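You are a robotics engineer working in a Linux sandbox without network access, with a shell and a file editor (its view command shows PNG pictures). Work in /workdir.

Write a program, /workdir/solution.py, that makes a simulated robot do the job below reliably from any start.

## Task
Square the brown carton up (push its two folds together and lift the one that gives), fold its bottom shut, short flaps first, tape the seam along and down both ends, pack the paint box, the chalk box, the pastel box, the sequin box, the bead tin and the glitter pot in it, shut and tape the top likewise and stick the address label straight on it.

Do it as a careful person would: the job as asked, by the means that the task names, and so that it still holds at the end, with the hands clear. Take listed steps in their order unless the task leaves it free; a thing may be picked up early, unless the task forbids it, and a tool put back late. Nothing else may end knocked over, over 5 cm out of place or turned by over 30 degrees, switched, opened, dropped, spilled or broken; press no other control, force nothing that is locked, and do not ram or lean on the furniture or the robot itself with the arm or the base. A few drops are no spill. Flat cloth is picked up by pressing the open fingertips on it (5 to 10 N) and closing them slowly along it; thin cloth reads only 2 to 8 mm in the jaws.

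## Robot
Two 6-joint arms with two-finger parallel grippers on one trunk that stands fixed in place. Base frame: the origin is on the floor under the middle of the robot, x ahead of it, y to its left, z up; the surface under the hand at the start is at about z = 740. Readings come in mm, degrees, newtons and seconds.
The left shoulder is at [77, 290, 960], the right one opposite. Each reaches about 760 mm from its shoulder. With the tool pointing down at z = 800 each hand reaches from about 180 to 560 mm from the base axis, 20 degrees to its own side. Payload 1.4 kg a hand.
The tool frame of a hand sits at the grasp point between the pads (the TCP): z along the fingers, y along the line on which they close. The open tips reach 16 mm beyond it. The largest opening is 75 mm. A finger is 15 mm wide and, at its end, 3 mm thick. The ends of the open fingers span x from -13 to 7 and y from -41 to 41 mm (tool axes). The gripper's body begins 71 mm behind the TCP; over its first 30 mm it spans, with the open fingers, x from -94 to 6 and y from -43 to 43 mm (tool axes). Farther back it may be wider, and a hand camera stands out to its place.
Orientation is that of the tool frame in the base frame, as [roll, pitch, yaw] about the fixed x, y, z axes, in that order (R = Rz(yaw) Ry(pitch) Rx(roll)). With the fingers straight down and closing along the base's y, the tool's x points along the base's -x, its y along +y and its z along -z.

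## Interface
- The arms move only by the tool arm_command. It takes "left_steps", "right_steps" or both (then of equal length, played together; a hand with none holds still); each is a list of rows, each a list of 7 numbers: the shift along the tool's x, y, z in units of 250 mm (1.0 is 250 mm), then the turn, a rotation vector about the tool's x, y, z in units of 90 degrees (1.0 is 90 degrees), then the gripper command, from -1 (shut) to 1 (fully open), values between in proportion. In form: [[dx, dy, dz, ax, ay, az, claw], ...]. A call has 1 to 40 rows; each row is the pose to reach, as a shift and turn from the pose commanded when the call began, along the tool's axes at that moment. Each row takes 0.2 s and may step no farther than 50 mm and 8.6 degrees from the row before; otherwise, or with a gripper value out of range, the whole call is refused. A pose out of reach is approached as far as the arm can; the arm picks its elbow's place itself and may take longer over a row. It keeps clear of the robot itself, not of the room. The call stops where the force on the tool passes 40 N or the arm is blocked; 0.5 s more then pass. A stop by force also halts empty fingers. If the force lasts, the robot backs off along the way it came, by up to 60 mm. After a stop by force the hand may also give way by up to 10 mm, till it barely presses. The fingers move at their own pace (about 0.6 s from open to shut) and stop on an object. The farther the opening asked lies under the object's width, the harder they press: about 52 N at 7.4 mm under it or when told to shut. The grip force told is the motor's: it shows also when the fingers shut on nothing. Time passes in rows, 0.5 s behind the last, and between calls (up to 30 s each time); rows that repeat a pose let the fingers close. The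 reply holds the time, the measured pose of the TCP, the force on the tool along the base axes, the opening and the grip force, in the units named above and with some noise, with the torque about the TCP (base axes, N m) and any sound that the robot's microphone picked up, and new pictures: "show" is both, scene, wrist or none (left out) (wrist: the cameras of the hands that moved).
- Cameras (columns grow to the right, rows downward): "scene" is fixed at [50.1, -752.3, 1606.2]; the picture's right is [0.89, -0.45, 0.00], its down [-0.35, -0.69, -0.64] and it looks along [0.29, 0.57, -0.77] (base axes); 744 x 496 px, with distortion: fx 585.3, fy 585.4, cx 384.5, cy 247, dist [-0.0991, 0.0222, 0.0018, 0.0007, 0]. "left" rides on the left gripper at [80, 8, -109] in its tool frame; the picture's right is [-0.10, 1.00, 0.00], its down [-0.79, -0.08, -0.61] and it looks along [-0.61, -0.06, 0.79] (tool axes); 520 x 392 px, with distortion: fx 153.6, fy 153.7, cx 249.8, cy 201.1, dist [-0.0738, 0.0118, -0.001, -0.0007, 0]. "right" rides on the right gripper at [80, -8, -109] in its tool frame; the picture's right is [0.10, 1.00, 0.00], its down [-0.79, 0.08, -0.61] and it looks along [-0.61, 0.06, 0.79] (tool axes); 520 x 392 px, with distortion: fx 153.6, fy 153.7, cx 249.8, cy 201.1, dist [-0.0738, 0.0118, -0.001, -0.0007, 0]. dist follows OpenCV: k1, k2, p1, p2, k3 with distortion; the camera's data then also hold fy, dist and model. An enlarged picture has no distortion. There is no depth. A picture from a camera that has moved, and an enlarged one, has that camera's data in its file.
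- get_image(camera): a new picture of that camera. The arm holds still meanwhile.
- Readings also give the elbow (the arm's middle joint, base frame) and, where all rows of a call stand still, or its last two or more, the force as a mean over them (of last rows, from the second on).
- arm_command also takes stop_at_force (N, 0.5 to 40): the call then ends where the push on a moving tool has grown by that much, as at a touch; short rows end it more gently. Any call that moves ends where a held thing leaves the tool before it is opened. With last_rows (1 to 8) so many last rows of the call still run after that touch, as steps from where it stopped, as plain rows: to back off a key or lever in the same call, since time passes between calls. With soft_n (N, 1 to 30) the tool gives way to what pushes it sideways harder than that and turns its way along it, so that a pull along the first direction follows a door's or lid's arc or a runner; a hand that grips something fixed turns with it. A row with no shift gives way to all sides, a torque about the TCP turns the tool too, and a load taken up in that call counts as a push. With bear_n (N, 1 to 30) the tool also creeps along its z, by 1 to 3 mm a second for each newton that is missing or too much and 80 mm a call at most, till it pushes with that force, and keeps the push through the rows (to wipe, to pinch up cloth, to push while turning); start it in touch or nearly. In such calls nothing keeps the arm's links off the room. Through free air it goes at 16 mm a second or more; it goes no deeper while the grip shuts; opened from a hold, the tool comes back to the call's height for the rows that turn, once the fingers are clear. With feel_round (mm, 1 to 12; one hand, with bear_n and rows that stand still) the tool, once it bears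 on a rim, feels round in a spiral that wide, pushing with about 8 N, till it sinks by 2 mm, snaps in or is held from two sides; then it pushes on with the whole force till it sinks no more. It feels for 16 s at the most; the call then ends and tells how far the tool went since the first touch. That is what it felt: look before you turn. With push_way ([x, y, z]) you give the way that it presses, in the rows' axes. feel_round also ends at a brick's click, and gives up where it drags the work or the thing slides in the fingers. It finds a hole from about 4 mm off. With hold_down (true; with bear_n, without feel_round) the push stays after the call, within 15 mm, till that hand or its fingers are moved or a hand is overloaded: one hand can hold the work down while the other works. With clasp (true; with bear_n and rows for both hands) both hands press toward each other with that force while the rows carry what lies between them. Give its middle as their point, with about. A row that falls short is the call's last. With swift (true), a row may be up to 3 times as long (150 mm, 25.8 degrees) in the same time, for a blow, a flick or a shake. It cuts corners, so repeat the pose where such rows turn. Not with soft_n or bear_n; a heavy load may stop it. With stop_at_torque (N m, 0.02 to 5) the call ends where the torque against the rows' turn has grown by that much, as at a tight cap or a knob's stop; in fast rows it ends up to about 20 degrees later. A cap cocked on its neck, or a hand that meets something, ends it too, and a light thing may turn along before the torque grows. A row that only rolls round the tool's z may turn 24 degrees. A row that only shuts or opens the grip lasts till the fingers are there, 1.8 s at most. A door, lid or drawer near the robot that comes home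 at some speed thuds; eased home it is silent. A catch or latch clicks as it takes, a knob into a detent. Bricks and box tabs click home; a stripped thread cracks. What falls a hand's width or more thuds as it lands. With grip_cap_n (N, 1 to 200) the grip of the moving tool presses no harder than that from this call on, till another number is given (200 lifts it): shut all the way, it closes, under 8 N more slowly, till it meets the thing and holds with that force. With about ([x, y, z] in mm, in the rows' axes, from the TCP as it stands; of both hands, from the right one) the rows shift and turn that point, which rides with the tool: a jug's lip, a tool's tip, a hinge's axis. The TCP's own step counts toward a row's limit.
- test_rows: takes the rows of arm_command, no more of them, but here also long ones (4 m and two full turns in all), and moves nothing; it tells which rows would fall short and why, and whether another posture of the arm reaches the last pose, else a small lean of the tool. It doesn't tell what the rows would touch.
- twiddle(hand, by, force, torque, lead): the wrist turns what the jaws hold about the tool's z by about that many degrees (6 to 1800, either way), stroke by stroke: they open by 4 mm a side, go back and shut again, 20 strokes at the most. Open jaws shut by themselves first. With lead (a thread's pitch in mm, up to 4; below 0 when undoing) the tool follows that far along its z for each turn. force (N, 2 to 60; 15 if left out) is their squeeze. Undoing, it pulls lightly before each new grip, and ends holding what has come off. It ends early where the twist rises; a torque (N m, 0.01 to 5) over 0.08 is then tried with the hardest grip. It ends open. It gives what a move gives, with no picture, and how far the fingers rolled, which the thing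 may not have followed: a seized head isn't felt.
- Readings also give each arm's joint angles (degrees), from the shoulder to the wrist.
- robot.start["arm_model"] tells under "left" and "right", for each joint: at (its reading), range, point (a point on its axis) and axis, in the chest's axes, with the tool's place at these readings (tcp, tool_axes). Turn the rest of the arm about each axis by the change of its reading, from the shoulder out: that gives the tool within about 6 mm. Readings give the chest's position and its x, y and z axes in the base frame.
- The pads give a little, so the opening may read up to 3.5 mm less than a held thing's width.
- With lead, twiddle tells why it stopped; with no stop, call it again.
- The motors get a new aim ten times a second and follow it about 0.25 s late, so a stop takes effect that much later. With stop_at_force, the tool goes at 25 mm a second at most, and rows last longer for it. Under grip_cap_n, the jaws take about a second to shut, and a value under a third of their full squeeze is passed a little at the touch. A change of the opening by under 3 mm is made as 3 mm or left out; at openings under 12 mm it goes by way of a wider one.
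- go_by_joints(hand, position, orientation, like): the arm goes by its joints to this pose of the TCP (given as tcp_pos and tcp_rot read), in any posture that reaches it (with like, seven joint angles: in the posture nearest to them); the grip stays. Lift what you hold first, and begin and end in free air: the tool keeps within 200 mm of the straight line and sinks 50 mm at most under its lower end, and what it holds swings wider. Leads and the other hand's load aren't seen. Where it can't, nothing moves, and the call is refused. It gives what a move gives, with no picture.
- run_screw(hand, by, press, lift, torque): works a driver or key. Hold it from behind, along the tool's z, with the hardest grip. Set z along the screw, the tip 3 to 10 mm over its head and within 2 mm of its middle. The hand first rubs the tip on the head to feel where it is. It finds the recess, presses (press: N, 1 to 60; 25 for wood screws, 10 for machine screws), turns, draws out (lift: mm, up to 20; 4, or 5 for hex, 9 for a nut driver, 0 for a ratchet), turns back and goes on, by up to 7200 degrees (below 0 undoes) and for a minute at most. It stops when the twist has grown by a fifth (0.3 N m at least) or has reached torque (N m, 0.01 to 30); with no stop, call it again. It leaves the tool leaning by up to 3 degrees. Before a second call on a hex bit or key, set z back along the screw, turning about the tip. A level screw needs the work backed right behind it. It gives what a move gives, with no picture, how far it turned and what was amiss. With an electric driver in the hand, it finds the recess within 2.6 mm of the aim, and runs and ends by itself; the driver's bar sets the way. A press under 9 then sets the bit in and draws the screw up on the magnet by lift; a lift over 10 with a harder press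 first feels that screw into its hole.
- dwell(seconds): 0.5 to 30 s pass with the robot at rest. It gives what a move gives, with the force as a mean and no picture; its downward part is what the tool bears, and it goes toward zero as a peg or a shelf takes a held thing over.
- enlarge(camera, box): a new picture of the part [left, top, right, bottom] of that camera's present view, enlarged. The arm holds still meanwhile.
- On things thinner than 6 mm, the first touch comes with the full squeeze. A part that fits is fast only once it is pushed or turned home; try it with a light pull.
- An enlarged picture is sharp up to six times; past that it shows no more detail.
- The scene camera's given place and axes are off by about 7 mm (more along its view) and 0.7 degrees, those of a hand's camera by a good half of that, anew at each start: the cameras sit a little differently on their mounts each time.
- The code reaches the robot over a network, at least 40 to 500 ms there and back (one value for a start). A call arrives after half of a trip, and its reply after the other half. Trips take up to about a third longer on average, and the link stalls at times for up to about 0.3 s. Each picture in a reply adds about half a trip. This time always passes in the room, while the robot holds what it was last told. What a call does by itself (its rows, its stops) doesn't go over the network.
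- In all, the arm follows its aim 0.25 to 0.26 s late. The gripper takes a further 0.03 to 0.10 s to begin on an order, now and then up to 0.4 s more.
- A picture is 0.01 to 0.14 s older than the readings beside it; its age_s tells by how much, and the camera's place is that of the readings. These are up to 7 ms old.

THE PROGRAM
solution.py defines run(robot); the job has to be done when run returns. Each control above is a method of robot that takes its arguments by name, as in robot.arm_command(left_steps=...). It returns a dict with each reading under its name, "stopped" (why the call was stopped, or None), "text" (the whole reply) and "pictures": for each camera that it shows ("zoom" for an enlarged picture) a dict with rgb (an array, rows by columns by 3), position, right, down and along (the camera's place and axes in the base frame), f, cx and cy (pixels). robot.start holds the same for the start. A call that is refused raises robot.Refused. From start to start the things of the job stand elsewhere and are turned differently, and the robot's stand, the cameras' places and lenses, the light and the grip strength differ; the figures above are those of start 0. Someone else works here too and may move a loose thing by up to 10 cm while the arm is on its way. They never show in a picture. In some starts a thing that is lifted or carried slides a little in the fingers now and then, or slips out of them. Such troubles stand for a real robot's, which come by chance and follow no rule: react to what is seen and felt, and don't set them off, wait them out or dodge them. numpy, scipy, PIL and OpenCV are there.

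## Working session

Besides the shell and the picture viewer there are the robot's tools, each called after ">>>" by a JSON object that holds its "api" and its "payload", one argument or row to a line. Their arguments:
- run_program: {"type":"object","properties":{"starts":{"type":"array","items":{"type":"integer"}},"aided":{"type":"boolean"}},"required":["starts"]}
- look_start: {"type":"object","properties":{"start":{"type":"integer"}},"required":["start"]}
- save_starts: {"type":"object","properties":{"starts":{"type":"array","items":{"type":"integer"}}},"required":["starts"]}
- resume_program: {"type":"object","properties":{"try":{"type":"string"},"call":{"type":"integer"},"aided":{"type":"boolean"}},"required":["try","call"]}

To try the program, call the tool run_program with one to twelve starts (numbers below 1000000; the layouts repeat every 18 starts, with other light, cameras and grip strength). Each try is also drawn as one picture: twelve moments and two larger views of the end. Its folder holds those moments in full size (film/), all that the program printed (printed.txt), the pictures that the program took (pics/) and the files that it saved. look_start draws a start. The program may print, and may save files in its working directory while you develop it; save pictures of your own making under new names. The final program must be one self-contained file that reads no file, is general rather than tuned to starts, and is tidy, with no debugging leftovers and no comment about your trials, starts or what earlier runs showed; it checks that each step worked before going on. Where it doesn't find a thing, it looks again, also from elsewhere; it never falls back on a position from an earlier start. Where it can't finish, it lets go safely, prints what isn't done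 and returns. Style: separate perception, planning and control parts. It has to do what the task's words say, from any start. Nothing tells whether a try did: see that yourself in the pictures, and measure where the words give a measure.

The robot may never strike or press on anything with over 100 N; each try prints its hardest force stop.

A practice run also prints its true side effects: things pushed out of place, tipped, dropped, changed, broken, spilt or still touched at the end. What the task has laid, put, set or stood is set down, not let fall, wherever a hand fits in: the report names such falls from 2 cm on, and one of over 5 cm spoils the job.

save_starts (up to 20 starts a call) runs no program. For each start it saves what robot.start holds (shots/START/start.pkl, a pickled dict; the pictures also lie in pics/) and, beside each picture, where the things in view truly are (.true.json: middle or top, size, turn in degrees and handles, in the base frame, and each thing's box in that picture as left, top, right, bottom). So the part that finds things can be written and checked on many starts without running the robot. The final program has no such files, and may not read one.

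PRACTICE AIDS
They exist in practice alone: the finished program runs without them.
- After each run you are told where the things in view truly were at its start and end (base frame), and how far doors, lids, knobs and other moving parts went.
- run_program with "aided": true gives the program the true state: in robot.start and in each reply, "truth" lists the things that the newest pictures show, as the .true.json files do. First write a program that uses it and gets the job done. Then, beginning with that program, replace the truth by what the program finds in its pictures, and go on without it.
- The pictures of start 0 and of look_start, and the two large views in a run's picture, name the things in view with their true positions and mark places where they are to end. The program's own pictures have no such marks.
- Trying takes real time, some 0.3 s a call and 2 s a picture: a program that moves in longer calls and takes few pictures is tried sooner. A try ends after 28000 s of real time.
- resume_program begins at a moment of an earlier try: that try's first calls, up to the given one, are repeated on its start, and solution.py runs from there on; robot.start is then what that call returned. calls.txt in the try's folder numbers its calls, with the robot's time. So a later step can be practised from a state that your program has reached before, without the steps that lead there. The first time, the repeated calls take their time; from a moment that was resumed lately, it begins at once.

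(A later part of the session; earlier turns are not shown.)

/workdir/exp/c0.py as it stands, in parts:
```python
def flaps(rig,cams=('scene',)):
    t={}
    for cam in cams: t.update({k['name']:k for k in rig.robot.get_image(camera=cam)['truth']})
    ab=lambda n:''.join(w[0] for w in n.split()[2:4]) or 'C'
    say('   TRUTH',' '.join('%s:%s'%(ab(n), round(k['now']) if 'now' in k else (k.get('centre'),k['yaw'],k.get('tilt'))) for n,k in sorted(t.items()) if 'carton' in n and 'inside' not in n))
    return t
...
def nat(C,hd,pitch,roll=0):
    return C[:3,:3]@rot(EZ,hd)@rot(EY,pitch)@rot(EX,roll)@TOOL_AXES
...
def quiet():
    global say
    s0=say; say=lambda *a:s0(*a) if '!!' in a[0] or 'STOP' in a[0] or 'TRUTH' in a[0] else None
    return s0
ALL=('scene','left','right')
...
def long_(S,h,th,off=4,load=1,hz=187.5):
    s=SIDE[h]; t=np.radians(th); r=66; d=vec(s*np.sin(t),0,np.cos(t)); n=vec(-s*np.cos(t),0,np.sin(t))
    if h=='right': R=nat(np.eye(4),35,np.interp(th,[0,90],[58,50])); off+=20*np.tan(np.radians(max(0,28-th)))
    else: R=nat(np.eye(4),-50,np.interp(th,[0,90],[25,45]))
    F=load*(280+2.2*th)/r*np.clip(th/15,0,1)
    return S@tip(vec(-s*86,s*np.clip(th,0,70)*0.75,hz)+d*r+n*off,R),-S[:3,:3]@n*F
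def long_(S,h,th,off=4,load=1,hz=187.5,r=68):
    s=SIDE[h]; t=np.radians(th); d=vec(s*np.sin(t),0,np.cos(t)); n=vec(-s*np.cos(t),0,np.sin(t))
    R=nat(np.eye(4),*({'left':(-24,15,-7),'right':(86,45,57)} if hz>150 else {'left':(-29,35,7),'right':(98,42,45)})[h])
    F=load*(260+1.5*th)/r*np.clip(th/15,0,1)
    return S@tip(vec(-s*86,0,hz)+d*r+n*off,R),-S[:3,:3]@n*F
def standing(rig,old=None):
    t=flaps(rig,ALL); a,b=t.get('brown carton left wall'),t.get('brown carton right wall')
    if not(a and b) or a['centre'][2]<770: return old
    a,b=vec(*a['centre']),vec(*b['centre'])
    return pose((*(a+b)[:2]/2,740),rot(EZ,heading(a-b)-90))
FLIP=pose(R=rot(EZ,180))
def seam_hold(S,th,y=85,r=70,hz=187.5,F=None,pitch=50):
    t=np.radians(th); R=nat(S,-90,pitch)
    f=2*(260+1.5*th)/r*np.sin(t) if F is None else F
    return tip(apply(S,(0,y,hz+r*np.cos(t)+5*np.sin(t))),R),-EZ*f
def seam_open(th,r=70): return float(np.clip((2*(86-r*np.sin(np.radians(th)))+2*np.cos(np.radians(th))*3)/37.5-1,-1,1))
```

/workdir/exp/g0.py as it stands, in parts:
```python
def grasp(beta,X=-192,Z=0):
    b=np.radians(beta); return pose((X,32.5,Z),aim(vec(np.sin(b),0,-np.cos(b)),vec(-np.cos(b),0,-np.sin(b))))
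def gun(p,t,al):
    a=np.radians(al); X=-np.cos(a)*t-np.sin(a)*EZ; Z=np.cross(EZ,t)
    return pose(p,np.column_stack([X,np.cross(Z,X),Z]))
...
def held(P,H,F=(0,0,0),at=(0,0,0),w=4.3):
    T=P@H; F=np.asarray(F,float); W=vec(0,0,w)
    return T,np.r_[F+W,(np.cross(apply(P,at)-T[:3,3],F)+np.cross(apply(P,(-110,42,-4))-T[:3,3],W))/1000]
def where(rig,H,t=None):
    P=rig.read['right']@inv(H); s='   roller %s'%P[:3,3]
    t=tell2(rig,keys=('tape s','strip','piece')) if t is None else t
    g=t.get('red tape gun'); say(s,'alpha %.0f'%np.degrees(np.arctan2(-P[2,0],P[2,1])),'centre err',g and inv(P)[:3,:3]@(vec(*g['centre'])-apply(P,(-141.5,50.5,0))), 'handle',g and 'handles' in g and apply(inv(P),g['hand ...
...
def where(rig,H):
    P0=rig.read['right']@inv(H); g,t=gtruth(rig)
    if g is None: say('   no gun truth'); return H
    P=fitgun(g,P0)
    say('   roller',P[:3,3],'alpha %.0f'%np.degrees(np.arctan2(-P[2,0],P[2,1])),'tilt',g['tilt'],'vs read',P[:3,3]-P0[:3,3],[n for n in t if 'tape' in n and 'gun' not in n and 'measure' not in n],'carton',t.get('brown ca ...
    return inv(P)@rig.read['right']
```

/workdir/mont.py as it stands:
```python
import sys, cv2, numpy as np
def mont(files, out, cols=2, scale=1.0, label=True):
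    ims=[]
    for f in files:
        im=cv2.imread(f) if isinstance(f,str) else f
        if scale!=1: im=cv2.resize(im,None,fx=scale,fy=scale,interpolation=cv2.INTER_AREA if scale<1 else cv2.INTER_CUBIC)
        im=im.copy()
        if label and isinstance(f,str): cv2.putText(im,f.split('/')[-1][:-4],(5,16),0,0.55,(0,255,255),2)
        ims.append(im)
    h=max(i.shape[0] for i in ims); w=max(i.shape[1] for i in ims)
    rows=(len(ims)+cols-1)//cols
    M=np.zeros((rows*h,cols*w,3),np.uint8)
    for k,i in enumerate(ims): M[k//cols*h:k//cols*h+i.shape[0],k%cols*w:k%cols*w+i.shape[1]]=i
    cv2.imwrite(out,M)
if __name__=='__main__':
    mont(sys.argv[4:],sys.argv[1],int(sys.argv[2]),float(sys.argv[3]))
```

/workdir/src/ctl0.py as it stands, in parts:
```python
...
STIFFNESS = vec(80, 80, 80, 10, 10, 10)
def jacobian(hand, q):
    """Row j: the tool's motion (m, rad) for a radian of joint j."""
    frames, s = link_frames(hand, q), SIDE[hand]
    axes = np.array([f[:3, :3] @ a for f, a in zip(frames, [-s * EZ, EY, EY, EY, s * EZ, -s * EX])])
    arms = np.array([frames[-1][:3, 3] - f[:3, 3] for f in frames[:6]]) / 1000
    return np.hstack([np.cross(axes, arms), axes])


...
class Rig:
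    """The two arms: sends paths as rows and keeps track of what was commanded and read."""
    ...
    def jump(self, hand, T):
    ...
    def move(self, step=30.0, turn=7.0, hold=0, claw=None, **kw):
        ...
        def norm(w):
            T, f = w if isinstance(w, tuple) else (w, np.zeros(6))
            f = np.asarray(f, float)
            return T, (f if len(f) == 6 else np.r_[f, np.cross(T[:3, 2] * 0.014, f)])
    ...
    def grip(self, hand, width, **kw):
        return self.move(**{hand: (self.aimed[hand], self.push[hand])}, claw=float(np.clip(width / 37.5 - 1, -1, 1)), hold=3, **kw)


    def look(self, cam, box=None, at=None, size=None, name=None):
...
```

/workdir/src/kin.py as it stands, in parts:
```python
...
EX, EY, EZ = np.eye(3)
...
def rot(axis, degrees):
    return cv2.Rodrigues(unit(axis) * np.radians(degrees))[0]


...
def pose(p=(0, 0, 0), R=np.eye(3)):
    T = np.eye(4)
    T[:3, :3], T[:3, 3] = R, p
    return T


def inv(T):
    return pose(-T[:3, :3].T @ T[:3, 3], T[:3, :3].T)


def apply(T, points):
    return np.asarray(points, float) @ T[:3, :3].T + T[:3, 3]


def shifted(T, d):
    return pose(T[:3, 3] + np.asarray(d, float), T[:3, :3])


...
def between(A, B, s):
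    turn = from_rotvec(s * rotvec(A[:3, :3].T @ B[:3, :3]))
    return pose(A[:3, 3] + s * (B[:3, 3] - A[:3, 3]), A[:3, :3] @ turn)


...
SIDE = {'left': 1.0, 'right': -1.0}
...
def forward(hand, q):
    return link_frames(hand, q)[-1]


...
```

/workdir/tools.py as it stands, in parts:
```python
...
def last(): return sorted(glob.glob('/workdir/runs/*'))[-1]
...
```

>>> {"api": "resume_program", "payload": {
  "try": "031_start4",
  "call": 169,
  "aided": true
}}

```text
start 4: the program ran to its end; ended at 268 s after 36 calls; force stops 0; side effects: none; picture: runs/033_start4/film.png
truly, at the start (base frame, mm): brown carton middle [441.0, -61.0, 742.0], turned -110.0 degrees; paint box middle [465.0, 187.0, 754.0], turned 158.0 degrees; brown carton inside top [400.0, -45.0, 828.0], turned -110.0 degrees; chalk box middle [345.0, 187.0, 751.0], turned -102.0 degrees; pastel box middle [447.0, 299.0, 750.0], turned -51.0 degrees; sequin box middle [589.0, 113.0, 752.0], turned 129.0 degrees; bead tin middle [569.0, 216.0, 752.0], turned -116.0 degrees; glitter pot middle [677.0, 190.0, 756.0], turned 167.0 degrees; address label middle [681.0, -525.0, 815.0], turned -95.0 degrees; wooden gift tray middle [350.0, 480.0, 755.0], turned -90.0 degrees; round tape measure middle [394.0, 658.0, 752.0], turned 90.0 degrees; brown carton back bottom flap middle [294.0, -187.0, 752.0], turned to 0.0 degrees (shut 90.0, open 0.0); ribbon roll middle [220.0, 658.0, 753.0], turned 90.0 degrees; needle case middle [451.0, 658.0, 763.0], turned 90.0 degrees; brown carton right bottom flap middle [285.0, -221.0, 745.0], turned to -0.0 degrees (shut 90.0, open 0.0); brown carton back wall middle [382.0, -220.0, 752.0], turned to 178.0 degrees (shut 90.0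, open 0.0)
truly, at the end (base frame, mm): brown carton middle [361.0, -85.0, 876.0], turned -114.0 degrees; paint box middle [477.0, 213.0, 754.0], turned 146.0 degrees; chalk box middle [345.0, 187.0, 751.0], turned -102.0 degrees; sequin box middle [589.0, 113.0, 752.0], turned 129.0 degrees; bead tin middle [569.0, 216.0, 752.0], turned -116.0 degrees; glitter pot middle [677.0, 190.0, 756.0], turned 167.0 degrees; address label middle [681.0, -525.0, 815.0], turned -95.0 degrees; red tape gun middle [446.0, -473.0, 769.0], turned 23.0 degrees; brown carton front bottom flap middle [371.0, -89.0, 969.0], turned to 15.3 degrees (shut 90.0, open 0.0); brown carton left bottom flap middle [474.0, -47.0, 920.0], turned to 93.8 degrees (shut 90.0, open 0.0); brown carton left wall middle [490.0, -7.0, 876.0], turned to 91.0 degrees (shut 90.0, open 0.0); brown carton back bottom flap middle [490.0, -138.0, 953.0], turned to 52.5 degrees (shut 90.0, open 0.0); brown carton right bottom flap middle [409.0, -190.0, 921.0], turned to 93.4 degrees (shut 90.0, open 0.0); brown carton front top flap middle [360.0, -85.0, 783.0], turned to -0.8 degrees (shut 90.0, open 0.0); brown carton right wall middle [392.0, -230.0, 876.0], turned to 91.0 degrees (shut 90.0, open 0.0); brown carton left top flap middle [490.0, -8.0, 786.0], turned to 1.1 degrees (shut 90.0, open 0.0)
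truly, parts that move: brown carton back bottom flap turns from 90 (shut) to 0 (open) degrees: 0 at the start, -1.4 to 90.4 on the way, 52.5 at the end; brown carton right bottom flap turns from 90 (shut) to 0 (open) degrees: -0 at the start, -0 to 100.4 on the way, 93.4 at the end; brown carton back wall turns from 90 (shut) to 0 (open) degrees: 178 at the start, 87.8 to 178 on the way, 89 at the end; brown carton left bottom flap turns from 90 (shut) to 0 (open) degrees: 100 at the start, 93.8 to 100 on the way, 93.8 at the end; brown carton front bottom flap turns from 90 (shut) to 0 (open) degrees: -1.4 at the start, -1.4 to 36.4 on the way, 15.3 at the end; brown carton left wall turns from 90 (shut) to 0 (open) degrees: 87.7 at the start, 87.7 to 92.2 on the way, 91 at the end; brown carton right wall turns from 90 (shut) to 0 (open) degrees: 87.7 at the start, 87.7 to 92.2 on the way, 91 at the end; brown carton left top flap turns from 90 (shut) to 0 (open) degrees: 1.1 at the start, 1.1 to 1.1 on the way, 1.1 at the end
EXC  in paths.items()]
                                                                                                                                 ~~~~~~~~~~~~~~~~^^^^^^^^^^
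  File "solution.py", line 302, in command_for
    if q is None: raise ValueError('out of reach %s' % T[:3, 3])
                  ^^^^^^^^^^^^^^^^^^^^^^^^^^^^^^^^^^^^^^^^^^^^^^
ValueError: out of reach [ 479.3  -31.3 1032.8]
```

```bash
cd /workdir && ./show 3 0.8
```

```text
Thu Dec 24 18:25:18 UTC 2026
   TRUTH C:([292.0, -67.0, 876.0], -101.0, 90) bb:13 bt:1 bw:92 fb:14 ft:0 lb:95 lt:1 lw:88 rb:95 rt:0 rw:88 C:([737.0, -164.0, 873.0], -87.0, 0)
   TRUTH C:([292.0, -67.0, 876.0], -101.0, 90) bb:36 bt:1 bw:92 fb:15 ft:0 lb:94 lw:88 rb:94 rt:0 rw:88
   TRUTH C:([291.0, -70.0, 876.0], -101.0, 90) bb:66 bt:1 bw:91 fb:13 ft:0 lb:94 lt:1 lw:89 rb:94 rw:89
move 184 r [ 404. -103.  936.] err [15. -8. -7.] 5d F [ 3.4  1.  11.4] o 0.0 
   TRUTH C:([294.0, -71.0, 876.0], -101.0, 90) bb:90 bt:3 bw:91 fb:11 ft:0 lb:94 lw:89 rb:94 rt:0 rw:89
move 188 l [350. -83. 978.] err [ 2. -6. 42.] 7d F [-10.4   8.8  14.3] o 0.0 
   TRUTH C:([335.0, -81.0, 876.0], -111.0, 91) bb:90 bt:16 bw:88 fb:36 ft:-4 lb:94 lt:1 lw:92 rb:94 rt:0 rw:92
move 192 l [353. -86. 995.] err [ 5. -9. 59.] 11d F [-2.   2.2  1.3] o 0.0 ['stopped in row 4 (left hand): the arm was blocked (hand on something outside); the commanded pose is now the measured one']
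   TRUTH C:([357.0, -93.0, 876.0], -109.0, 90) bb:84 bw:89 fb:17 ft:0 lb:94 lt:1 lw:91 rb:94 rt:0 rw:91
   TRUTH C:([361.0, -85.0, 876.0], -114.0, 90) bb:52 bw:89 fb:15 ft:-1 lb:94 lw:91 rb:93 rt:0 rw:91
   TRUTH C:([361.0, -85.0, 876.0], -114.0, 90) bb:52 bw:89 fb:15 ft:-1 lb:94 lw:91 rb:93 rw:91
```

View /workdir/tmp/a.png

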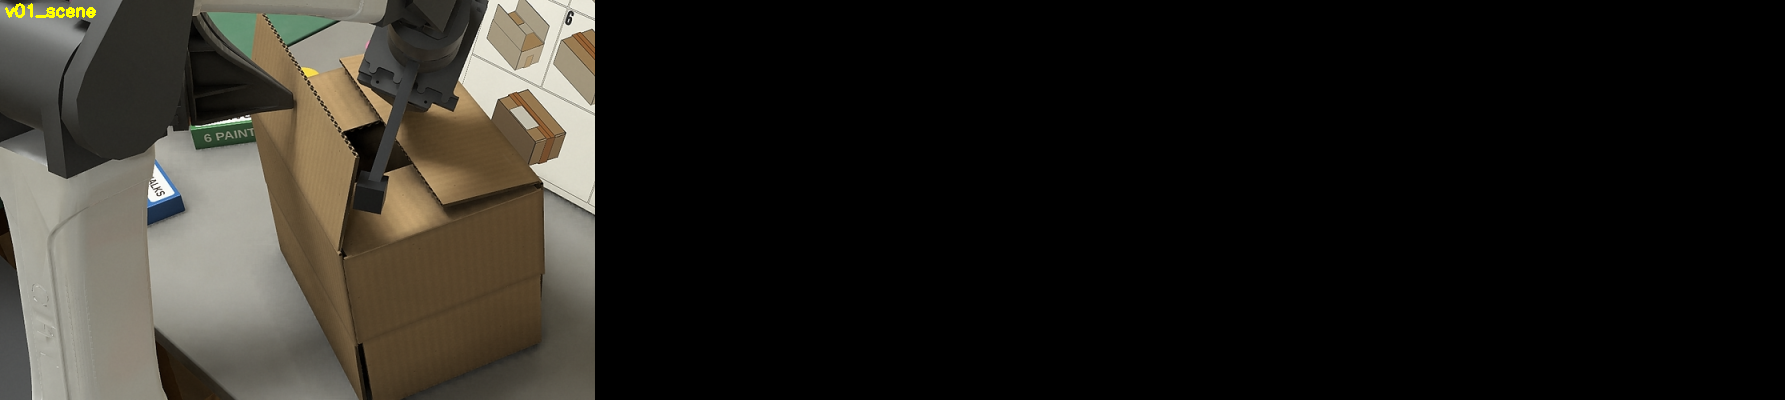

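```bash
cd /workdir && cat > tmp/l.py <<'EOF'
from tools import *
d=last(); st=pickle.load(open(d+'/states.pkl','rb')); log=pickle.load(open(d+'/log.pkl','rb'))
S=pose((374.4,-81,740),rot(EZ,-11))
for n in sorted(st):
    k=n-169
    if log[k][0]!='arm_command' or n>190: continue
    s=st[n]
    for h in SIDE:
        a=apply(inv(S)@s['aimed'][h],(0,0,16)); r=apply(inv(S)@s['read'][h],(0,0,16))
        print(n,h[0],'aim',a.round(),'read',r.round(),'push',(S[:3,:3].T@s['push'][h][:3]).round(1),'F',(S[:3,:3].T@s['force'][h]).round(1),'q',s['q'][h].round())
EOF
./py tmp/l.py
```

```text
170 l aim [-111.   -0.  300.] read [-112.    1.  299.] push [0. 0. 0.] F [-0.9  0.5 -0.2] q [ 74. -14. 132. -10. 128.  19.]
170 r aim [111.  -0. 301.] read [112.  -3. 301.] push [0. 0. 0.] F [-8.2 -2.1 -5.2] q [10. 33. 52. 69. 50.  2.]
171 l aim [-101.    0.  256.] read [-102.    0.  257.] push [0. 0. 0.] F [-0.3  0.1  0.7] q [ 72.  -9. 139. -23. 126.  18.]
171 r aim [101.   0. 255.] read [101.  -1. 253.] push [0. 0. 0.] F [4.4 1.5 1.3] q [11. 29. 69. 56. 50.  3.]
172 l aim [-72.   0. 254.] read [-75.   1. 252.] push [ 4.  -0.  -1.1] F [-5.6  1.6  2. ] q [ 68.  -6. 137. -25. 122.  16.]
172 r aim [ 72.  -0. 254.] read [ 75.  -3. 251.] push [-4.   0.  -1.1] F [7.4 0.8 2. ] q [13. 23. 80. 52. 52.  4.]
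176 l aim [-72.   0. 254.] read [-75.   1. 252.] push [ 2.6 -0.  -0.7] F [-4.3  2.2 -0.1] q [ 68.  -6. 136. -25. 122.  16.]
176 r aim [ 36.   0. 234.] read [ 52.  -1. 235.] push [-3.2 -0.  -3.8] F [6.4 0.5 4.1] q [15. 15. 94. 40. 54.  7.]
180 l aim [-72.   0. 254.] read [-78.  -3. 252.] push [ 0.  0. -0.] F [-4.2  3.1  1.5] q [ 68.  -6. 136. -25. 121.  16.]
180 r aim [ 18.  -0. 191.] read [ 47.   2. 203.] push [-0.   0.  -5.8] F [4.  0.8 7. ] q [ 16.  12. 106.  26.  55.   8.]
184 l aim [-72.   0. 254.] read [-78.  -3. 253.] push [ 0.  0. -0.] F [-3.2  1.5 -0.4] q [ 68.  -6. 136. -25. 121.  16.]
184 r aim [ 18.  -0. 191.] read [ 35.  -5. 185.] push [ -0.   -0.  -12.8] F [ 3.1  1.6 11.4] q [ 16.  13. 107.  28.  57.   8.]
188 l aim [-12.  -8. 192.] read [ -9. -13. 236.] push [ 0.  -0.  -5.8] F [-11.9   6.7  14.3] q [ 60.  10. 134. -47. 116.  13.]
188 r aim [ 18.  -0. 191.] read [ 71. -17. 183.] push [ -0.   -0.  -12.8] F [ 8.6 -5.1  6.5] q [ 15.  13. 107.  24.  61.   2.]
```

```bash
cd /workdir && cat >> exp/c0.py <<'EOF'
def tip_stiffness(h,q):
    J=jacobian(h,q); z=forward(h,q)[:3,2]*0.014
    Jt=J[:,:3]+np.cross(J[:,3:],z)
    return np.linalg.inv(Jt.T@(Jt/STIFFNESS[:,None])+np.eye(3)*1e-3)/1000
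def follow(rig,paths,extra,gain=0.6,limit=8,**kw):
    """one call per waypoint; extra force integrates the tip error"""
    for k in range(len(next(iter(paths.values())))):
        rig.move(**{h:(p[k][0],p[k][1]+extra.get(h,0)) for h,p in paths.items()},**kw)
        for h in extra:
            e=apply(paths[h][k][0],(0,0,14))-apply(rig.read[h],(0,0,14))
            extra[h]=extra[h]+gain*tip_stiffness(h,rig.q[h])@e
            extra[h]*=min(1,limit/np.linalg.norm(extra[h]))
            print('   f',h[0],'err',e.round(),'extra',extra[h],file=_logf)
EOF
cat > exp/e18.py <<'EOF'
def experiment(robot):
    rig=Rig(robot); S=pose((374.4,-81,740),rot(EZ,-11))
    both=lambda f,ths,**k:{h:[f(S,h,t,**k) for t in ths] for h in SIDE}
    up=lambda h:shifted(long_(S,h,0,off=25)[0],(0,0,45))
    s0=quiet()
    rig.move(**{h:[shifted(between(rig.aimed[h],up(h),0.5),(0,SIDE[h]*30,25)),up(h)] for h in SIDE})
    rig.move(**both(long_,[0],off=15),step=10)
    rig.move(**both(long_,range(0,16,5)),step=10,hold=1); flaps(rig,ALL)
    ex={'left':np.zeros(3)}
    for ths in ((25,35,50),(62,75,90)):
        follow(rig,dict(left=[long_(S,'left',t) for t in ths],right=[long_(S,'right',15,load=np.cos(np.radians(t))) for t in ths]),ex,step=6); flaps(rig,ALL)
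    rig.move(left=long_(S,'left',90,load=2.2),hold=1); S=standing(rig,S)
    ex={'right':np.zeros(3)}
    for ths in ((25,35,50),(62,75,90)):
        follow(rig,dict(right=[long_(S,'right',t) for t in ths]),ex,step=6); flaps(rig,ALL)
    rig.look('scene',at=apply(S,(0,0,150)),size=500)
    rig.move(**both(long_,range(80,20,-10),load=0),step=15); flaps(rig,ALL)
    rig.move(**{h:shifted(rig.aimed[h],(0,SIDE[h]*120,40)) for h in SIDE}); S=standing(rig,S)
    G=pose((446,-473,769),rot(EZ,23))@pose((141.5,-50.5,0)); H=grasp(20,-195,-2)@FLIP
    rig.jump('right',shifted(G@H,(0,0,130)))
    rig.move(left=shifted(seam_hold(S,45,F=0)[0],(0,0,40)),claw=1)
    globals()['say']=s0
    rig.move(left=seam_hold(S,45,F=0),step=10)
    for th in (55,70,90):
        rig.move(left=[seam_hold(S,t) for t in (th-8,th)],step=6,claw=seam_open(th),hold=1); flaps(rig,ALL)
    rig.move(left=seam_hold(S,90,F=22),hold=2); S=standing(rig,S); rig.memo['S']=S
    rig.look('scene',at=apply(S,(0,0,150)),size=500); rig.look('left')
    quiet()
    rig.move(right=shifted(G@H,(0,0,45)),claw=0.3)
    rig.move(right=G@H,step=10,hold=2)
    rig.grip('right',0)
    rig.move(right=held(shifted(G,(0,0,120)),H,w=3.7),step=10,hold=2)
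    t=S[:3,1]; P=gun(apply(S,(0,-175,140)),t,88)
    P0=shifted(G,(0,0,120))
    rig.move(right=[held(shifted(between(P0@H,P@H,s),(0,0,60*np.sin(np.pi*s)))@inv(H),H,w=3.7) for s in np.arange(1,11)/10],step=20,turn=5,hold=2); globals()['say']=s0; rig.memo['H']=where(rig,H)
    rig.look('scene',at=apply(P,(-60,0,0)),size=500); rig.look('right'); rig.look('left')
EOF
R=31:169 ./b exp/g0.py exp/c0.py exp/e18.py
```

```text
resume 031_start4 169
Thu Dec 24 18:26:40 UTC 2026
```

>>> {"api": "resume_program", "payload": {
  "try": "031_start4",
  "call": 169,
  "aided": true
}}

```text
start 4: the program ran to its end; ended at 309 s after 74 calls; force stops 0; side effects: order carton is still touched; order carton left bottom is still touched; order carton front bottom is still touched; order gun is still touched; picture: runs/034_start4/film.png
truly, at the start (base frame, mm): brown carton middle [441.0, -61.0, 742.0], turned -110.0 degrees; paint box middle [465.0, 187.0, 754.0], turned 158.0 degrees; brown carton inside top [400.0, -45.0, 828.0], turned -110.0 degrees; chalk box middle [345.0, 187.0, 751.0], turned -102.0 degrees; pastel box middle [447.0, 299.0, 750.0], turned -51.0 degrees; sequin box middle [589.0, 113.0, 752.0], turned 129.0 degrees; bead tin middle [569.0, 216.0, 752.0], turned -116.0 degrees; glitter pot middle [677.0, 190.0, 756.0], turned 167.0 degrees; address label middle [681.0, -525.0, 815.0], turned -95.0 degrees; wooden gift tray middle [350.0, 480.0, 755.0], turned -90.0 degrees; round tape measure middle [394.0, 658.0, 752.0], turned 90.0 degrees; brown carton back bottom flap middle [294.0, -187.0, 752.0], turned to 0.0 degrees (shut 90.0, open 0.0); ribbon roll middle [220.0, 658.0, 753.0], turned 90.0 degrees; needle case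 middle [451.0, 658.0, 763.0], turned 90.0 degrees; brown carton right bottom flap middle [285.0, -221.0, 745.0], turned to -0.0 degrees (shut 90.0, open 0.0); brown carton back wall middle [382.0, -220.0, 752.0], turned to 178.0 degrees (shut 90.0, open 0.0)
truly, at the end (base frame, mm): brown carton middle [192.0, -25.0, 867.0], turned -106.0 degrees; brown carton inside top [263.0, -46.0, 932.0], turned -106.0 degrees; sequin box middle [589.0, 113.0, 752.0], turned 129.0 degrees; bead tin middle [569.0, 216.0, 752.0], turned -116.0 degrees; glitter pot middle [677.0, 190.0, 756.0], turned 167.0 degrees; address label middle [681.0, -525.0, 815.0], turned -95.0 degrees; brown carton left bottom flap middle [293.0, 37.0, 905.0], turned to 133.3 degrees (shut 90.0, open 0.0); brown carton left wall middle [307.0, 66.0, 888.0], turned to 88.3 degrees (shut 90.0, open 0.0); red tape gun middle [251.0, -279.0, 1036.0], turned -59.0 degrees; brown carton front bottom flap middle [219.0, -33.0, 931.0], turned to 83.5 degrees (shut 90.0, open 0.0); brown carton left top flap middle [328.0, 59.0, 801.0], turned to 1.6 degrees (shut 90.0, open 0.0); brown carton back bottom flap middle [330.0, -70.0, 1000.0], turned to 1.3 degrees (shut 90.0, open 0.0); brown carton back wall middle [353.0, -77.0, 910.0], turned to 91.7 degrees (shut 90.0, open 0.0); brown carton right bottom flap middle [241.0, -124.0, 931.0], turned to 93.4 degrees (shut 90.0, open 0.0); brown carton right wall middle [238.0, -168.0, 888.0], turned to 88.3 degrees (shut 90.0, open 0.0); brown carton back top flap middle [374.0, -83.0, 819.0], turned to 1.0 degrees (shut 90.0, open 0.0)
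truly, parts that move: brown carton back bottom flap turns from 90 (shut) to 0 (open) degrees: 0 at the start, -1.4 to 13.1 on the way, 1.3 at the end; brown carton right bottom flap turns from 90 (shut) to 0 (open) degrees: -0 at the start, -0 to 100.4 on the way, 93.4 at the end; brown carton back wall turns from 90 (shut) to 0 (open) degrees: 178 at the start, 90.2 to 178 on the way, 91.7 at the end; brown carton left bottom flap turns from 90 (shut) to 0 (open) degrees: 100 at the start, 93.7 to 133.5 on the way, 133.3 at the end; brown carton front bottom flap turns from 90 (shut) to 0 (open) degrees: -1.4 at the start, -1.4 to 90.4 on the way, 83.5 at the end; brown carton left wall turns from 90 (shut) to 0 (open) degrees: 87.7 at the start, 87.7 to 89.8 on the way, 88.3 at the end; brown carton right wall turns from 90 (shut) to 0 (open) degrees: 87.7 at the start, 87.7 to 89.8 on the way, 88.3 at the end; brown carton left top flap turns from 90 (shut) to 0 (open) degrees: 1.1 at the start, 1 to 1.6 on the way, 1.6 at the end
```

```bash
cd /workdir && W=150 ./show 3 0.8
```

```text
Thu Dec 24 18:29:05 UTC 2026
   TRUTH C:([292.0, -67.0, 876.0], -101.0, 90) bb:12 bt:1 bw:92 fb:14 ft:0 lb:94 lt:1 lw:88 rb:94 rt:0 rw:88
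   f l err [6. 0. 2.] extra [ 1.1 -0.5 -0.2]
   f l err [5. 1. 1.] extra [ 2.  -0.9 -0.4]
   f l err [3. 1. 1.] extra [ 2.5 -1.  -0.4]
   TRUTH C:([297.0, -72.0, 876.0], -100.0, 90) bb:13 bt:3 bw:92 fb:47 ft:0 lb:94 lt:1 lw:88 rb:94 rt:0 rw:88
   f l err [-4. -2. -1.] extra [ 2.  -1.  -0.4]
   f l err [-3. -4.  2.] extra [ 1.7 -1.2 -0.3]
   f l err [-1. -1.  0.] extra [ 1.5 -1.2 -0.2]
   TRUTH C:([289.0, -70.0, 876.0], -100.0, 90) bb:7 bt:1 bw:92 fb:90 ft:5 lb:94 lt:1 lw:88 rb:94 rt:0 rw:88
   TRUTH C:([288.0, -69.0, 876.0], -100.0, 90) bb:3 bt:0 bw:92 fb:77 ft:4 lb:94 lt:1 lw:88 rb:94 rt:0 rw:88 C:([737.0, -164.0, 873.0], -87.0, 0)
   f r err [-7.  1. -1.] extra [-0.6 -0.   0. ]
   f r err [2. 3. 7.] extra [-0.6  0.1  0.7]
   f r err [ 4.  6. 10.] extra [-0.3  0.5  1.7]
   TRUTH C:([241.0, -49.0, 876.0], -109.0, 90) bb:5 bt:-2 bw:91 fb:77 ft:4 lb:94 lt:1 lw:89 rb:94 rt:0 rw:89
   f r err [-3.  5.  8.] extra [-0.7  0.8  2.7]
   f r err [-9.  5.  3.] extra [-1.5  1.2  3. ]
   f r err [-14.   3.  -7.] extra [-2.4  1.7  2.3]
   TRUTH C:([238.0, -48.0, 876.0], -110.0, 90) bb:11 bt:-2 bw:90 fb:78 ft:4 lb:94 lt:1 lw:90 rb:94 rt:0 rw:90
   TRUTH C:([218.0, -46.0, 874.0], -109.0, 86) bb:2 bt:-1 bw:92 fb:54 ft:3 lb:94 lt:1 lw:88 rb:94 rw:88
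   TRUTH C:([225.0, -40.0, 876.0], -107.0, 90) bb:1 bw:92 fb:49 ft:2 lb:94 lt:1 lw:88 rb:93 rw:88
move 215 l [329.  26. 978.] err [ -6.   5. -15.] 7d F [ 2.7 -1.6  3.4] o 74.9 
move 216 l [316.  43. 952.] err [-19.  22. -32.] 13d F [ 0.5 -0.9  3.6] o 61.1 
   TRUTH C:([234.0, -39.0, 876.0], -109.0, 90) bb:1 bt:2 bw:92 fb:61 ft:0 lb:94 lt:1 lw:88 rb:93
move 220 l [313.  45. 952.] err [-23.  24. -16.] 13d F [-0.9  1.1 11.8] o 44.6 
   TRUTH C:([236.0, -39.0, 876.0], -110.0, 90) bb:1 bt:1 bw:92 fb:62 ft:1 lb:94 lt:1 lw:88 rb:93
move 224 l [277.  57. 945.] err [-59.  35.   0.] 20d F [-0.5  2.8 22.2] o 34.6 
   TRUTH C:([203.0, -28.0, 871.0], -108.0, 83) bb:1 bt:1 bw:92 fb:72 ft:14 lb:95 lt:1 lw:88 rb:93
move 228 l [261.  65. 934.] err [-75.  43. -10.] 26d F [-1.1 -0.4 27.8] o 33.7 
   TRUTH C:([193.0, -25.0, 867.0], -106.0, 76) bb:1 bt:1 bw:92 fb:83 ft:12 lb:134 lt:2 lw:88 rb:93
   roller [ 269.6 -236.1  893.3] alpha 88 tilt 92 vs read [16.  -1.9 14.6] [] carton [192.0, -25.0, 867.0]
```

View /workdir/tmp/a.png

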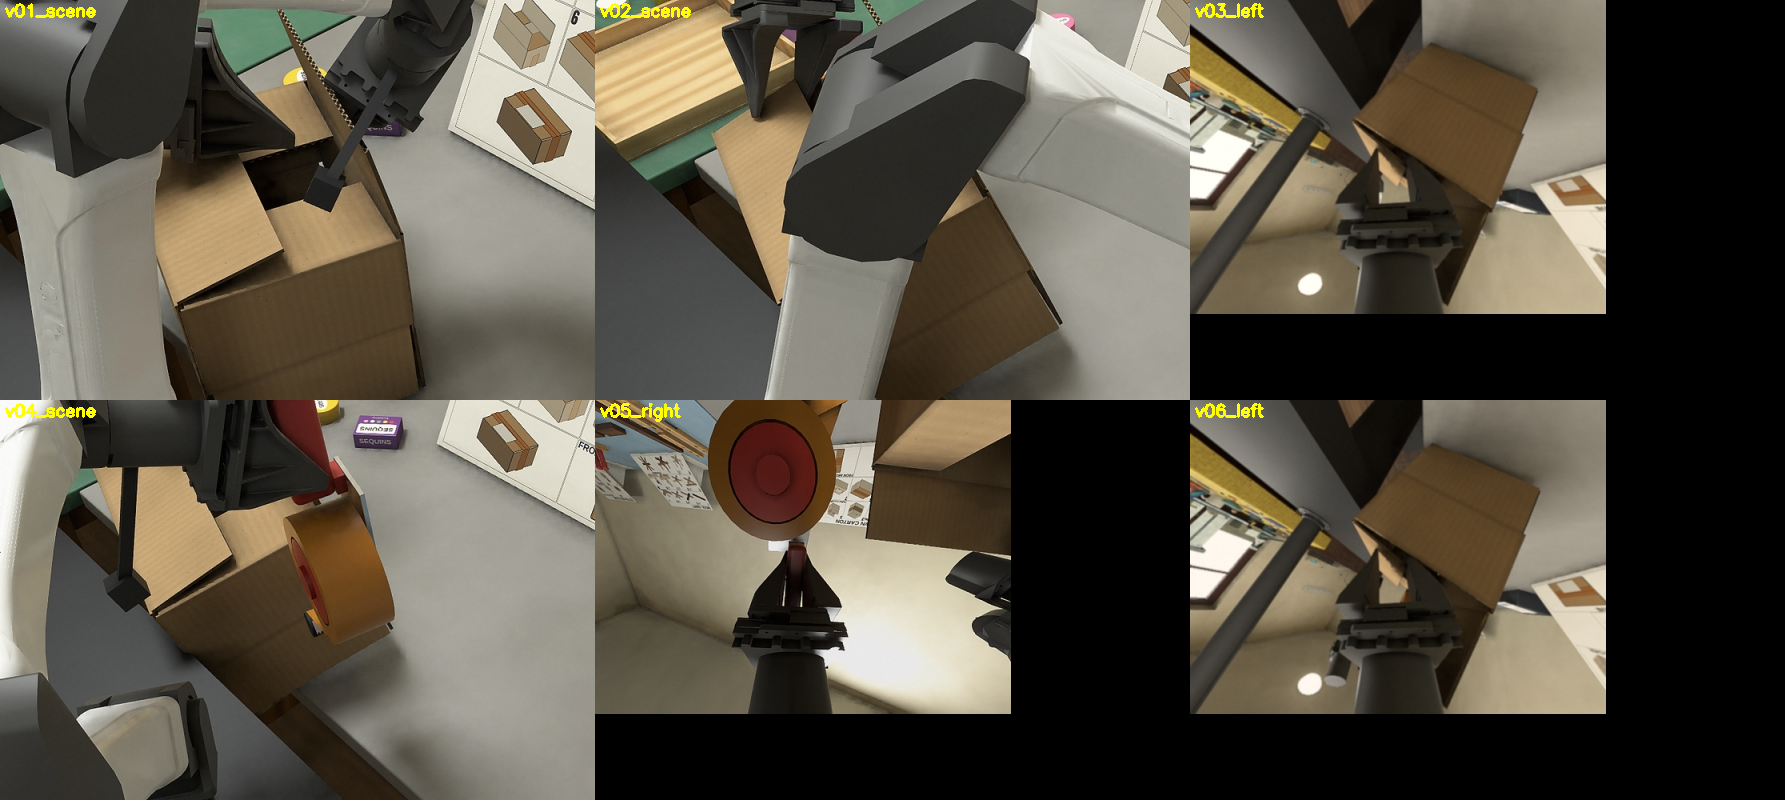

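```bash
cd /workdir && cat > tmp/l.py <<'EOF'
from tools import *
d=last(); st=pickle.load(open(d+'/states.pkl','rb')); log=pickle.load(open(d+'/log.pkl','rb'))
S=pose((374.4,-81,740),rot(EZ,-11)); n0=min(st); a,b=int(sys.argv[1]),int(sys.argv[2])
for n in sorted(st):
    k=n-n0
    if log[k][0]!='arm_command' or n>b or n<a: continue
    s=st[n]
    for h in sys.argv[3:]:
        A=apply(inv(S)@s['aimed'][h],(0,0,16)); r=apply(inv(S)@s['read'][h],(0,0,16))
        print(n,h[0],'aim',A.round(),'read',r.round(),'z',S[:3,:3].T@s['read'][h][:3,2],'push',(S[:3,:3].T@s['push'][h][:3]).round(1),'F',(S[:3,:3].T@s['force'][h]).round(1),log[k][2]['stopped'] or '')
EOF
./py tmp/l.py 176 200 left
```

```text
176 l aim [-61.   0. 251.] read [-66.  -1. 249.] z [ 0.88 -0.4  -0.27] push [ 4.   0.  -1.8] F [-7.5  1.2  2.5] 
177 l aim [-50.   0. 245.] read [-55.  -2. 245.] z [ 0.88 -0.4  -0.26] push [ 4.9 -0.3 -2.8] F [-7.2  2.7  3.4] 
178 l aim [-36.   0. 234.] read [-40.  -2. 233.] z [ 0.88 -0.4  -0.26] push [ 5.3 -0.5 -4.2] F [-6.   1.1  5.2] 
182 l aim [-28.  -0. 223.] read [-25.   2. 224.] z [ 0.89 -0.38 -0.25] push [ 5.1 -0.5 -5. ] F [-3.3 -0.3  4.5] 
183 l aim [-21.  -0. 209.] read [-19.   4. 207.] z [ 0.89 -0.38 -0.27] push [ 3.6 -0.6 -5.7] F [-2.9  2.5  3.7] 
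184 l aim [-18.  -0. 192.] read [-17.   1. 191.] z [ 0.88 -0.38 -0.26] push [ 1.9 -0.8 -6.1] F [0.4 0.3 6.5] 
188 l aim [-11.  -6. 215.] read [-11.  -6. 215.] z [ 0.9  -0.4  -0.18] push [0. 0. 0.] F [0.  0.  1.1] stopped in row 4 (left hand): the arm was blocked (hand on something outside); the commanded pose is now the measured one
192 l aim [-11.  -6. 215.] read [-15.  -6. 206.] z [ 0.89 -0.4  -0.21] push [0. 0. 0.] F [-1.   0.4  1.5] 
193 l aim [-11.  -6. 215.] read [-16.  -5. 204.] z [ 0.89 -0.4  -0.22] push [0. 0. 0.] F [ 0.1 -0.4  1.4] 
194 l aim [-11.  -6. 215.] read [-16.  -5. 204.] z [ 0.89 -0.4  -0.22] push [0. 0. 0.] F [-1.   0.   1.4] 
198 l aim [-11.  -6. 215.] read [-16.  -5. 203.] z [ 0.89 -0.4  -0.23] push [0. 0. 0.] F [-0.5  0.8  1.7] 
199 l aim [-11.  -6. 215.] read [-16.  -5. 203.] z [ 0.89 -0.4  -0.23] push [0. 0. 0.] F [-1.3  0.9  1.8] 
200 l aim [-11.  -6. 215.] read [-16.  -5. 202.] z [ 0.89 -0.4  -0.23] push [0. 0. 0.] F [-1.   0.1  1.9] 
```

```bash
cd /workdir
python3 - <<'EOF'
s=open('exp/e18.py').read()
a=s.index("    ex={'left':np.zeros(3)}"); b=s.index("    rig.look('scene',at=apply(S,(0,0,150)),size=500)")
s=s[:a]+"""    ex={h:np.zeros(3) for h in SIDE}
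    for ths in ((22,30,38,46),(55,65,75,83,90)):
        follow(rig,both(long_,ths),ex,step=6); flaps(rig,ALL)
"""+s[b:]
open('exp/e18.py','w').write(s)
s=open('exp/c0.py').read().replace("F=None,pitch=50","F=None,pitch=68").replace("y=85,r=70","y=90,r=70")
open('exp/c0.py','w').write(s)
EOF
R=31:169 ./b exp/g0.py exp/c0.py exp/e18.py
```

```text
resume 031_start4 169
   !! margin left -6.136933247010688 [ 38.3  41.1  34.3  94.1  70.5 -60.9]
   !! margin left -6.136933247010688 [ 38.3  41.1  34.3  94.1  70.5 -60.9]
   !! margin left -1.8268964716637015 [ 38.3  38.7  40.9  89.8  70.5 -60.9]
move 202 l [286. 539. 919.] err [-107.  526.  -77.] 90d F [0 0 0] o 75.0 ['']
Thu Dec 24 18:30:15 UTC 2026
```

>>> {"api": "resume_program", "payload": {
  "try": "031_start4",
  "call": 169,
  "aided": true
}}

```text
start 4: the program ran to its end; ended at 264 s after 31 calls; force stops 0; side effects: none; picture: runs/035_start4/film.png
truly, at the start (base frame, mm): brown carton middle [441.0, -61.0, 742.0], turned -110.0 degrees; paint box middle [465.0, 187.0, 754.0], turned 158.0 degrees; brown carton inside top [400.0, -45.0, 828.0], turned -110.0 degrees; chalk box middle [345.0, 187.0, 751.0], turned -102.0 degrees; pastel box middle [447.0, 299.0, 750.0], turned -51.0 degrees; sequin box middle [589.0, 113.0, 752.0], turned 129.0 degrees; bead tin middle [569.0, 216.0, 752.0], turned -116.0 degrees; glitter pot middle [677.0, 190.0, 756.0], turned 167.0 degrees; address label middle [681.0, -525.0, 815.0], turned -95.0 degrees; wooden gift tray middle [350.0, 480.0, 755.0], turned -90.0 degrees; round tape measure middle [394.0, 658.0, 752.0], turned 90.0 degrees; brown carton back bottom flap middle [294.0, -187.0, 752.0], turned to 0.0 degrees (shut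 90.0, open 0.0); ribbon roll middle [220.0, 658.0, 753.0], turned 90.0 degrees; needle case middle [451.0, 658.0, 763.0], turned 90.0 degrees; brown carton right bottom flap middle [285.0, -221.0, 745.0], turned to -0.0 degrees (shut 90.0, open 0.0); brown carton back wall middle [382.0, -220.0, 752.0], turned to 178.0 degrees (shut 90.0, open 0.0)
truly, at the end (base frame, mm): brown carton middle [360.0, -77.0, 876.0], turned -105.0 degrees; brown carton inside top [444.0, -100.0, 921.0], turned -105.0 degrees; chalk box middle [345.0, 187.0, 751.0], turned -102.0 degrees; pastel box middle [448.0, 300.0, 750.0], turned -50.0 degrees; sequin box middle [589.0, 113.0, 752.0], turned 129.0 degrees; glitter pot middle [677.0, 190.0, 756.0], turned 167.0 degrees; address label middle [681.0, -525.0, 815.0], turned -95.0 degrees; red tape gun middle [446.0, -473.0, 769.0], turned 23.0 degrees; brown carton front bottom flap middle [371.0, -80.0, 969.0], turned to 15.6 degrees (shut 90.0, open 0.0); brown carton left bottom flap middle [464.0, -24.0, 920.0], turned to 93.8 degrees (shut 90.0, open 0.0); brown carton left wall middle [476.0, 17.0, 876.0], turned to 89.7 degrees (shut 90.0, open 0.0); brown carton back bottom flap middle [509.0, -119.0, 966.0], turned to 26.4 degrees (shut 90.0, open 0.0); brown carton right bottom flap middle [423.0, -177.0, 921.0], turned to 93.5 degrees (shut 90.0, open 0.0); brown carton right wall middle [412.0, -218.0, 876.0], turned to 89.7 degrees (shut 90.0, open 0.0); brown carton front top flap middle [359.0, -77.0, 783.0], turned to -1.0 degrees (shut 90.0, open 0.0); brown carton left top flap middle [476.0, 16.0, 787.0], turned to 1.1 degrees (shut 90.0, open 0.0)
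truly, parts that move: brown carton back bottom flap turns from 90 (shut) to 0 (open) degrees: 0 at the start, -1.4 to 49.9 on the way, 26.4 at the end; brown carton right bottom flap turns from 90 (shut) to 0 (open) degrees: -0 at the start, -0 to 100.4 on the way, 93.5 at the end; brown carton back wall turns from 90 (shut) to 0 (open) degrees: 178 at the start, 90.3 to 178 on the way, 90.3 at the end; brown carton left bottom flap turns from 90 (shut) to 0 (open) degrees: 100 at the start, 93.8 to 100 on the way, 93.8 at the end; brown carton front bottom flap turns from 90 (shut) to 0 (open) degrees: -1.4 at the start, -1.4 to 44.9 on the way, 15.6 at the end; brown carton left wall turns from 90 (shut) to 0 (open) degrees: 87.7 at the start, 87.7 to 89.7 on the way, 89.7 at the end; brown carton right wall turns from 90 (shut) to 0 (open) degrees: 87.7 at the start, 87.7 to 89.7 on the way, 89.7 at the end; brown carton left top flap turns from 90 (shut) to 0 (open) degrees: 1.1 at the start, 1.1 to 1.1 on the way, 1.1 at the end
EXC  in paths.items()]
                                                                                                                                 ~~~~~~~~~~~~~~~~^^^^^^^^^^
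  File "solution.py", line 302, in command_for
    if q is None: raise ValueError('out of reach %s' % T[:3, 3])
                  ^^^^^^^^^^^^^^^^^^^^^^^^^^^^^^^^^^^^^^^^^^^^^^
ValueError: out of reach [ 469.2   -7.9 1035.4]
```

```bash
cd /workdir && W=150 ./show 3 0.7
```

```text
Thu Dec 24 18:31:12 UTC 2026
   TRUTH C:([292.0, -67.0, 876.0], -101.0, 90) bb:12 bt:1 bw:92 fb:14 ft:0 lb:94 lt:1 lw:88 rb:94 rt:0 rw:88 C:([737.0, -164.0, 873.0], -87.0, 0)
   f l err [ 5. -1.  3.] extra [ 1.  -0.6 -0.1]
   f r err [-9.  5.  1.] extra [-0.8  0.4  0.1]
   f l err [ 5. -1.  3.] extra [ 1.9 -1.1 -0.2]
   f r err [-8.  5. -0.] extra [-1.4  0.8  0.1]
   f l err [ 4. -1.  4.] extra [ 2.6 -1.4 -0.2]
   f r err [-3.  0. -0.] extra [-1.6  0.8  0.1]
   f l err [ 4. -0.  3.] extra [ 3.3 -1.8 -0.3]
   f r err [ 6. -2.  1.] extra [-1.1  0.5  0.3]
   TRUTH C:([297.0, -69.0, 876.0], -101.0, 90) bb:50 bt:4 bw:92 fb:45 ft:-1 lb:94 lt:1 lw:88 rb:94 rw:88
   f l err [-9. -6.  2.] extra [ 1.9 -1.7  0.1]
   f r err [21. -2. 14.] extra [ 0.4 -0.4  2.1]
   f l err [-3. -6.  5.] extra [ 1.5 -2.   0.3]
   f r err [10.  4. 11.] extra [ 1.  -0.4  3.2]
   f l err [ 3. -3.  8.] extra [ 1.8 -2.3  0.7]
   f r err [0. 3. 5.] extra [ 1.  -0.1  3.8]
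   f l err [ 6. -1. 11.] extra [ 2.3 -2.3  1.2]
   f r err [-5.  3.  2.] extra [0.5 0.1 4.1]
   f l err [ 6. -1.  7.] extra [ 3.3 -2.7  1.2]
   f r err [-10.   2.  -5.] extra [-0.1  0.6  3.5]
   TRUTH C:([361.0, -78.0, 876.0], -104.0, 90) bb:26 bt:2 bw:90 fb:17 ft:-3 lb:94 lt:1 lw:90 rb:94 rt:0 rw:90 C:([737.0, -164.0, 873.0], -87.0, 0)
   TRUTH C:([360.0, -77.0, 876.0], -105.0, 90) bb:26 bt:1 bw:90 fb:16 ft:-1 lb:94 lw:90 rb:94 rw:90
   TRUTH C:([360.0, -77.0, 876.0], -105.0, 90) bb:26 bw:90 fb:16 ft:-1 lb:94 lw:90 rb:94 rt:0 rw:90
```

View /workdir/tmp/a.png

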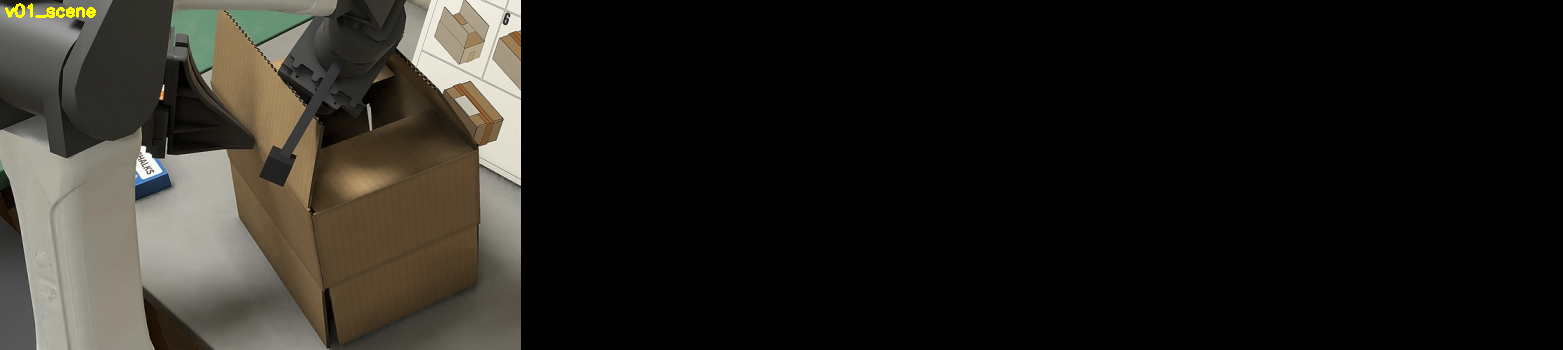

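```bash
cd /workdir
python3 - <<'EOF'
s=open('exp/e18.py').read()
a=s.index("    ex={h:np.zeros(3)"); b=s.index("    rig.look('scene',at=apply(S,(0,0,150)),size=500)")
s=s[:a]+"""    ex={'left':np.zeros(3)}
    for ths in ((25,35,50),(62,75,90)):
        follow(rig,dict(left=[long_(S,'left',t) for t in ths],right=[long_(S,'right',15,load=np.cos(np.radians(t))) for t in ths]),ex,step=6); flaps(rig,ALL)
    rig.move(left=(rig.aimed['left'],rig.push['left'][:3]-EZ*1.2),hold=1); S=standing(rig,S)
    ex={'right':np.zeros(3)}
    for ths in ((15,25,35,45),(55,65,75,83,90)):
        follow(rig,dict(right=[long_(S,'right',t) for t in ths]),ex,step=6); flaps(rig,ALL)
"""+s[b:]
s=s.replace("(0,0,40)),claw=1","(0,0,25)),claw=1")
open('exp/e18.py','w').write(s)
s=open('exp/c0.py').read().replace("R=nat(S,-90,pitch)","R=nat(S,-85,np.interp(th,[45,90],[48,pitch]))").replace("hz=187.5,r=68","hz=187.5,r=64")
open('exp/c0.py','w').write(s)
EOF
R=31:169 ./b exp/g0.py exp/c0.py exp/e18.py
```

```text
resume 031_start4 169
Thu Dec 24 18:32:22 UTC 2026
```

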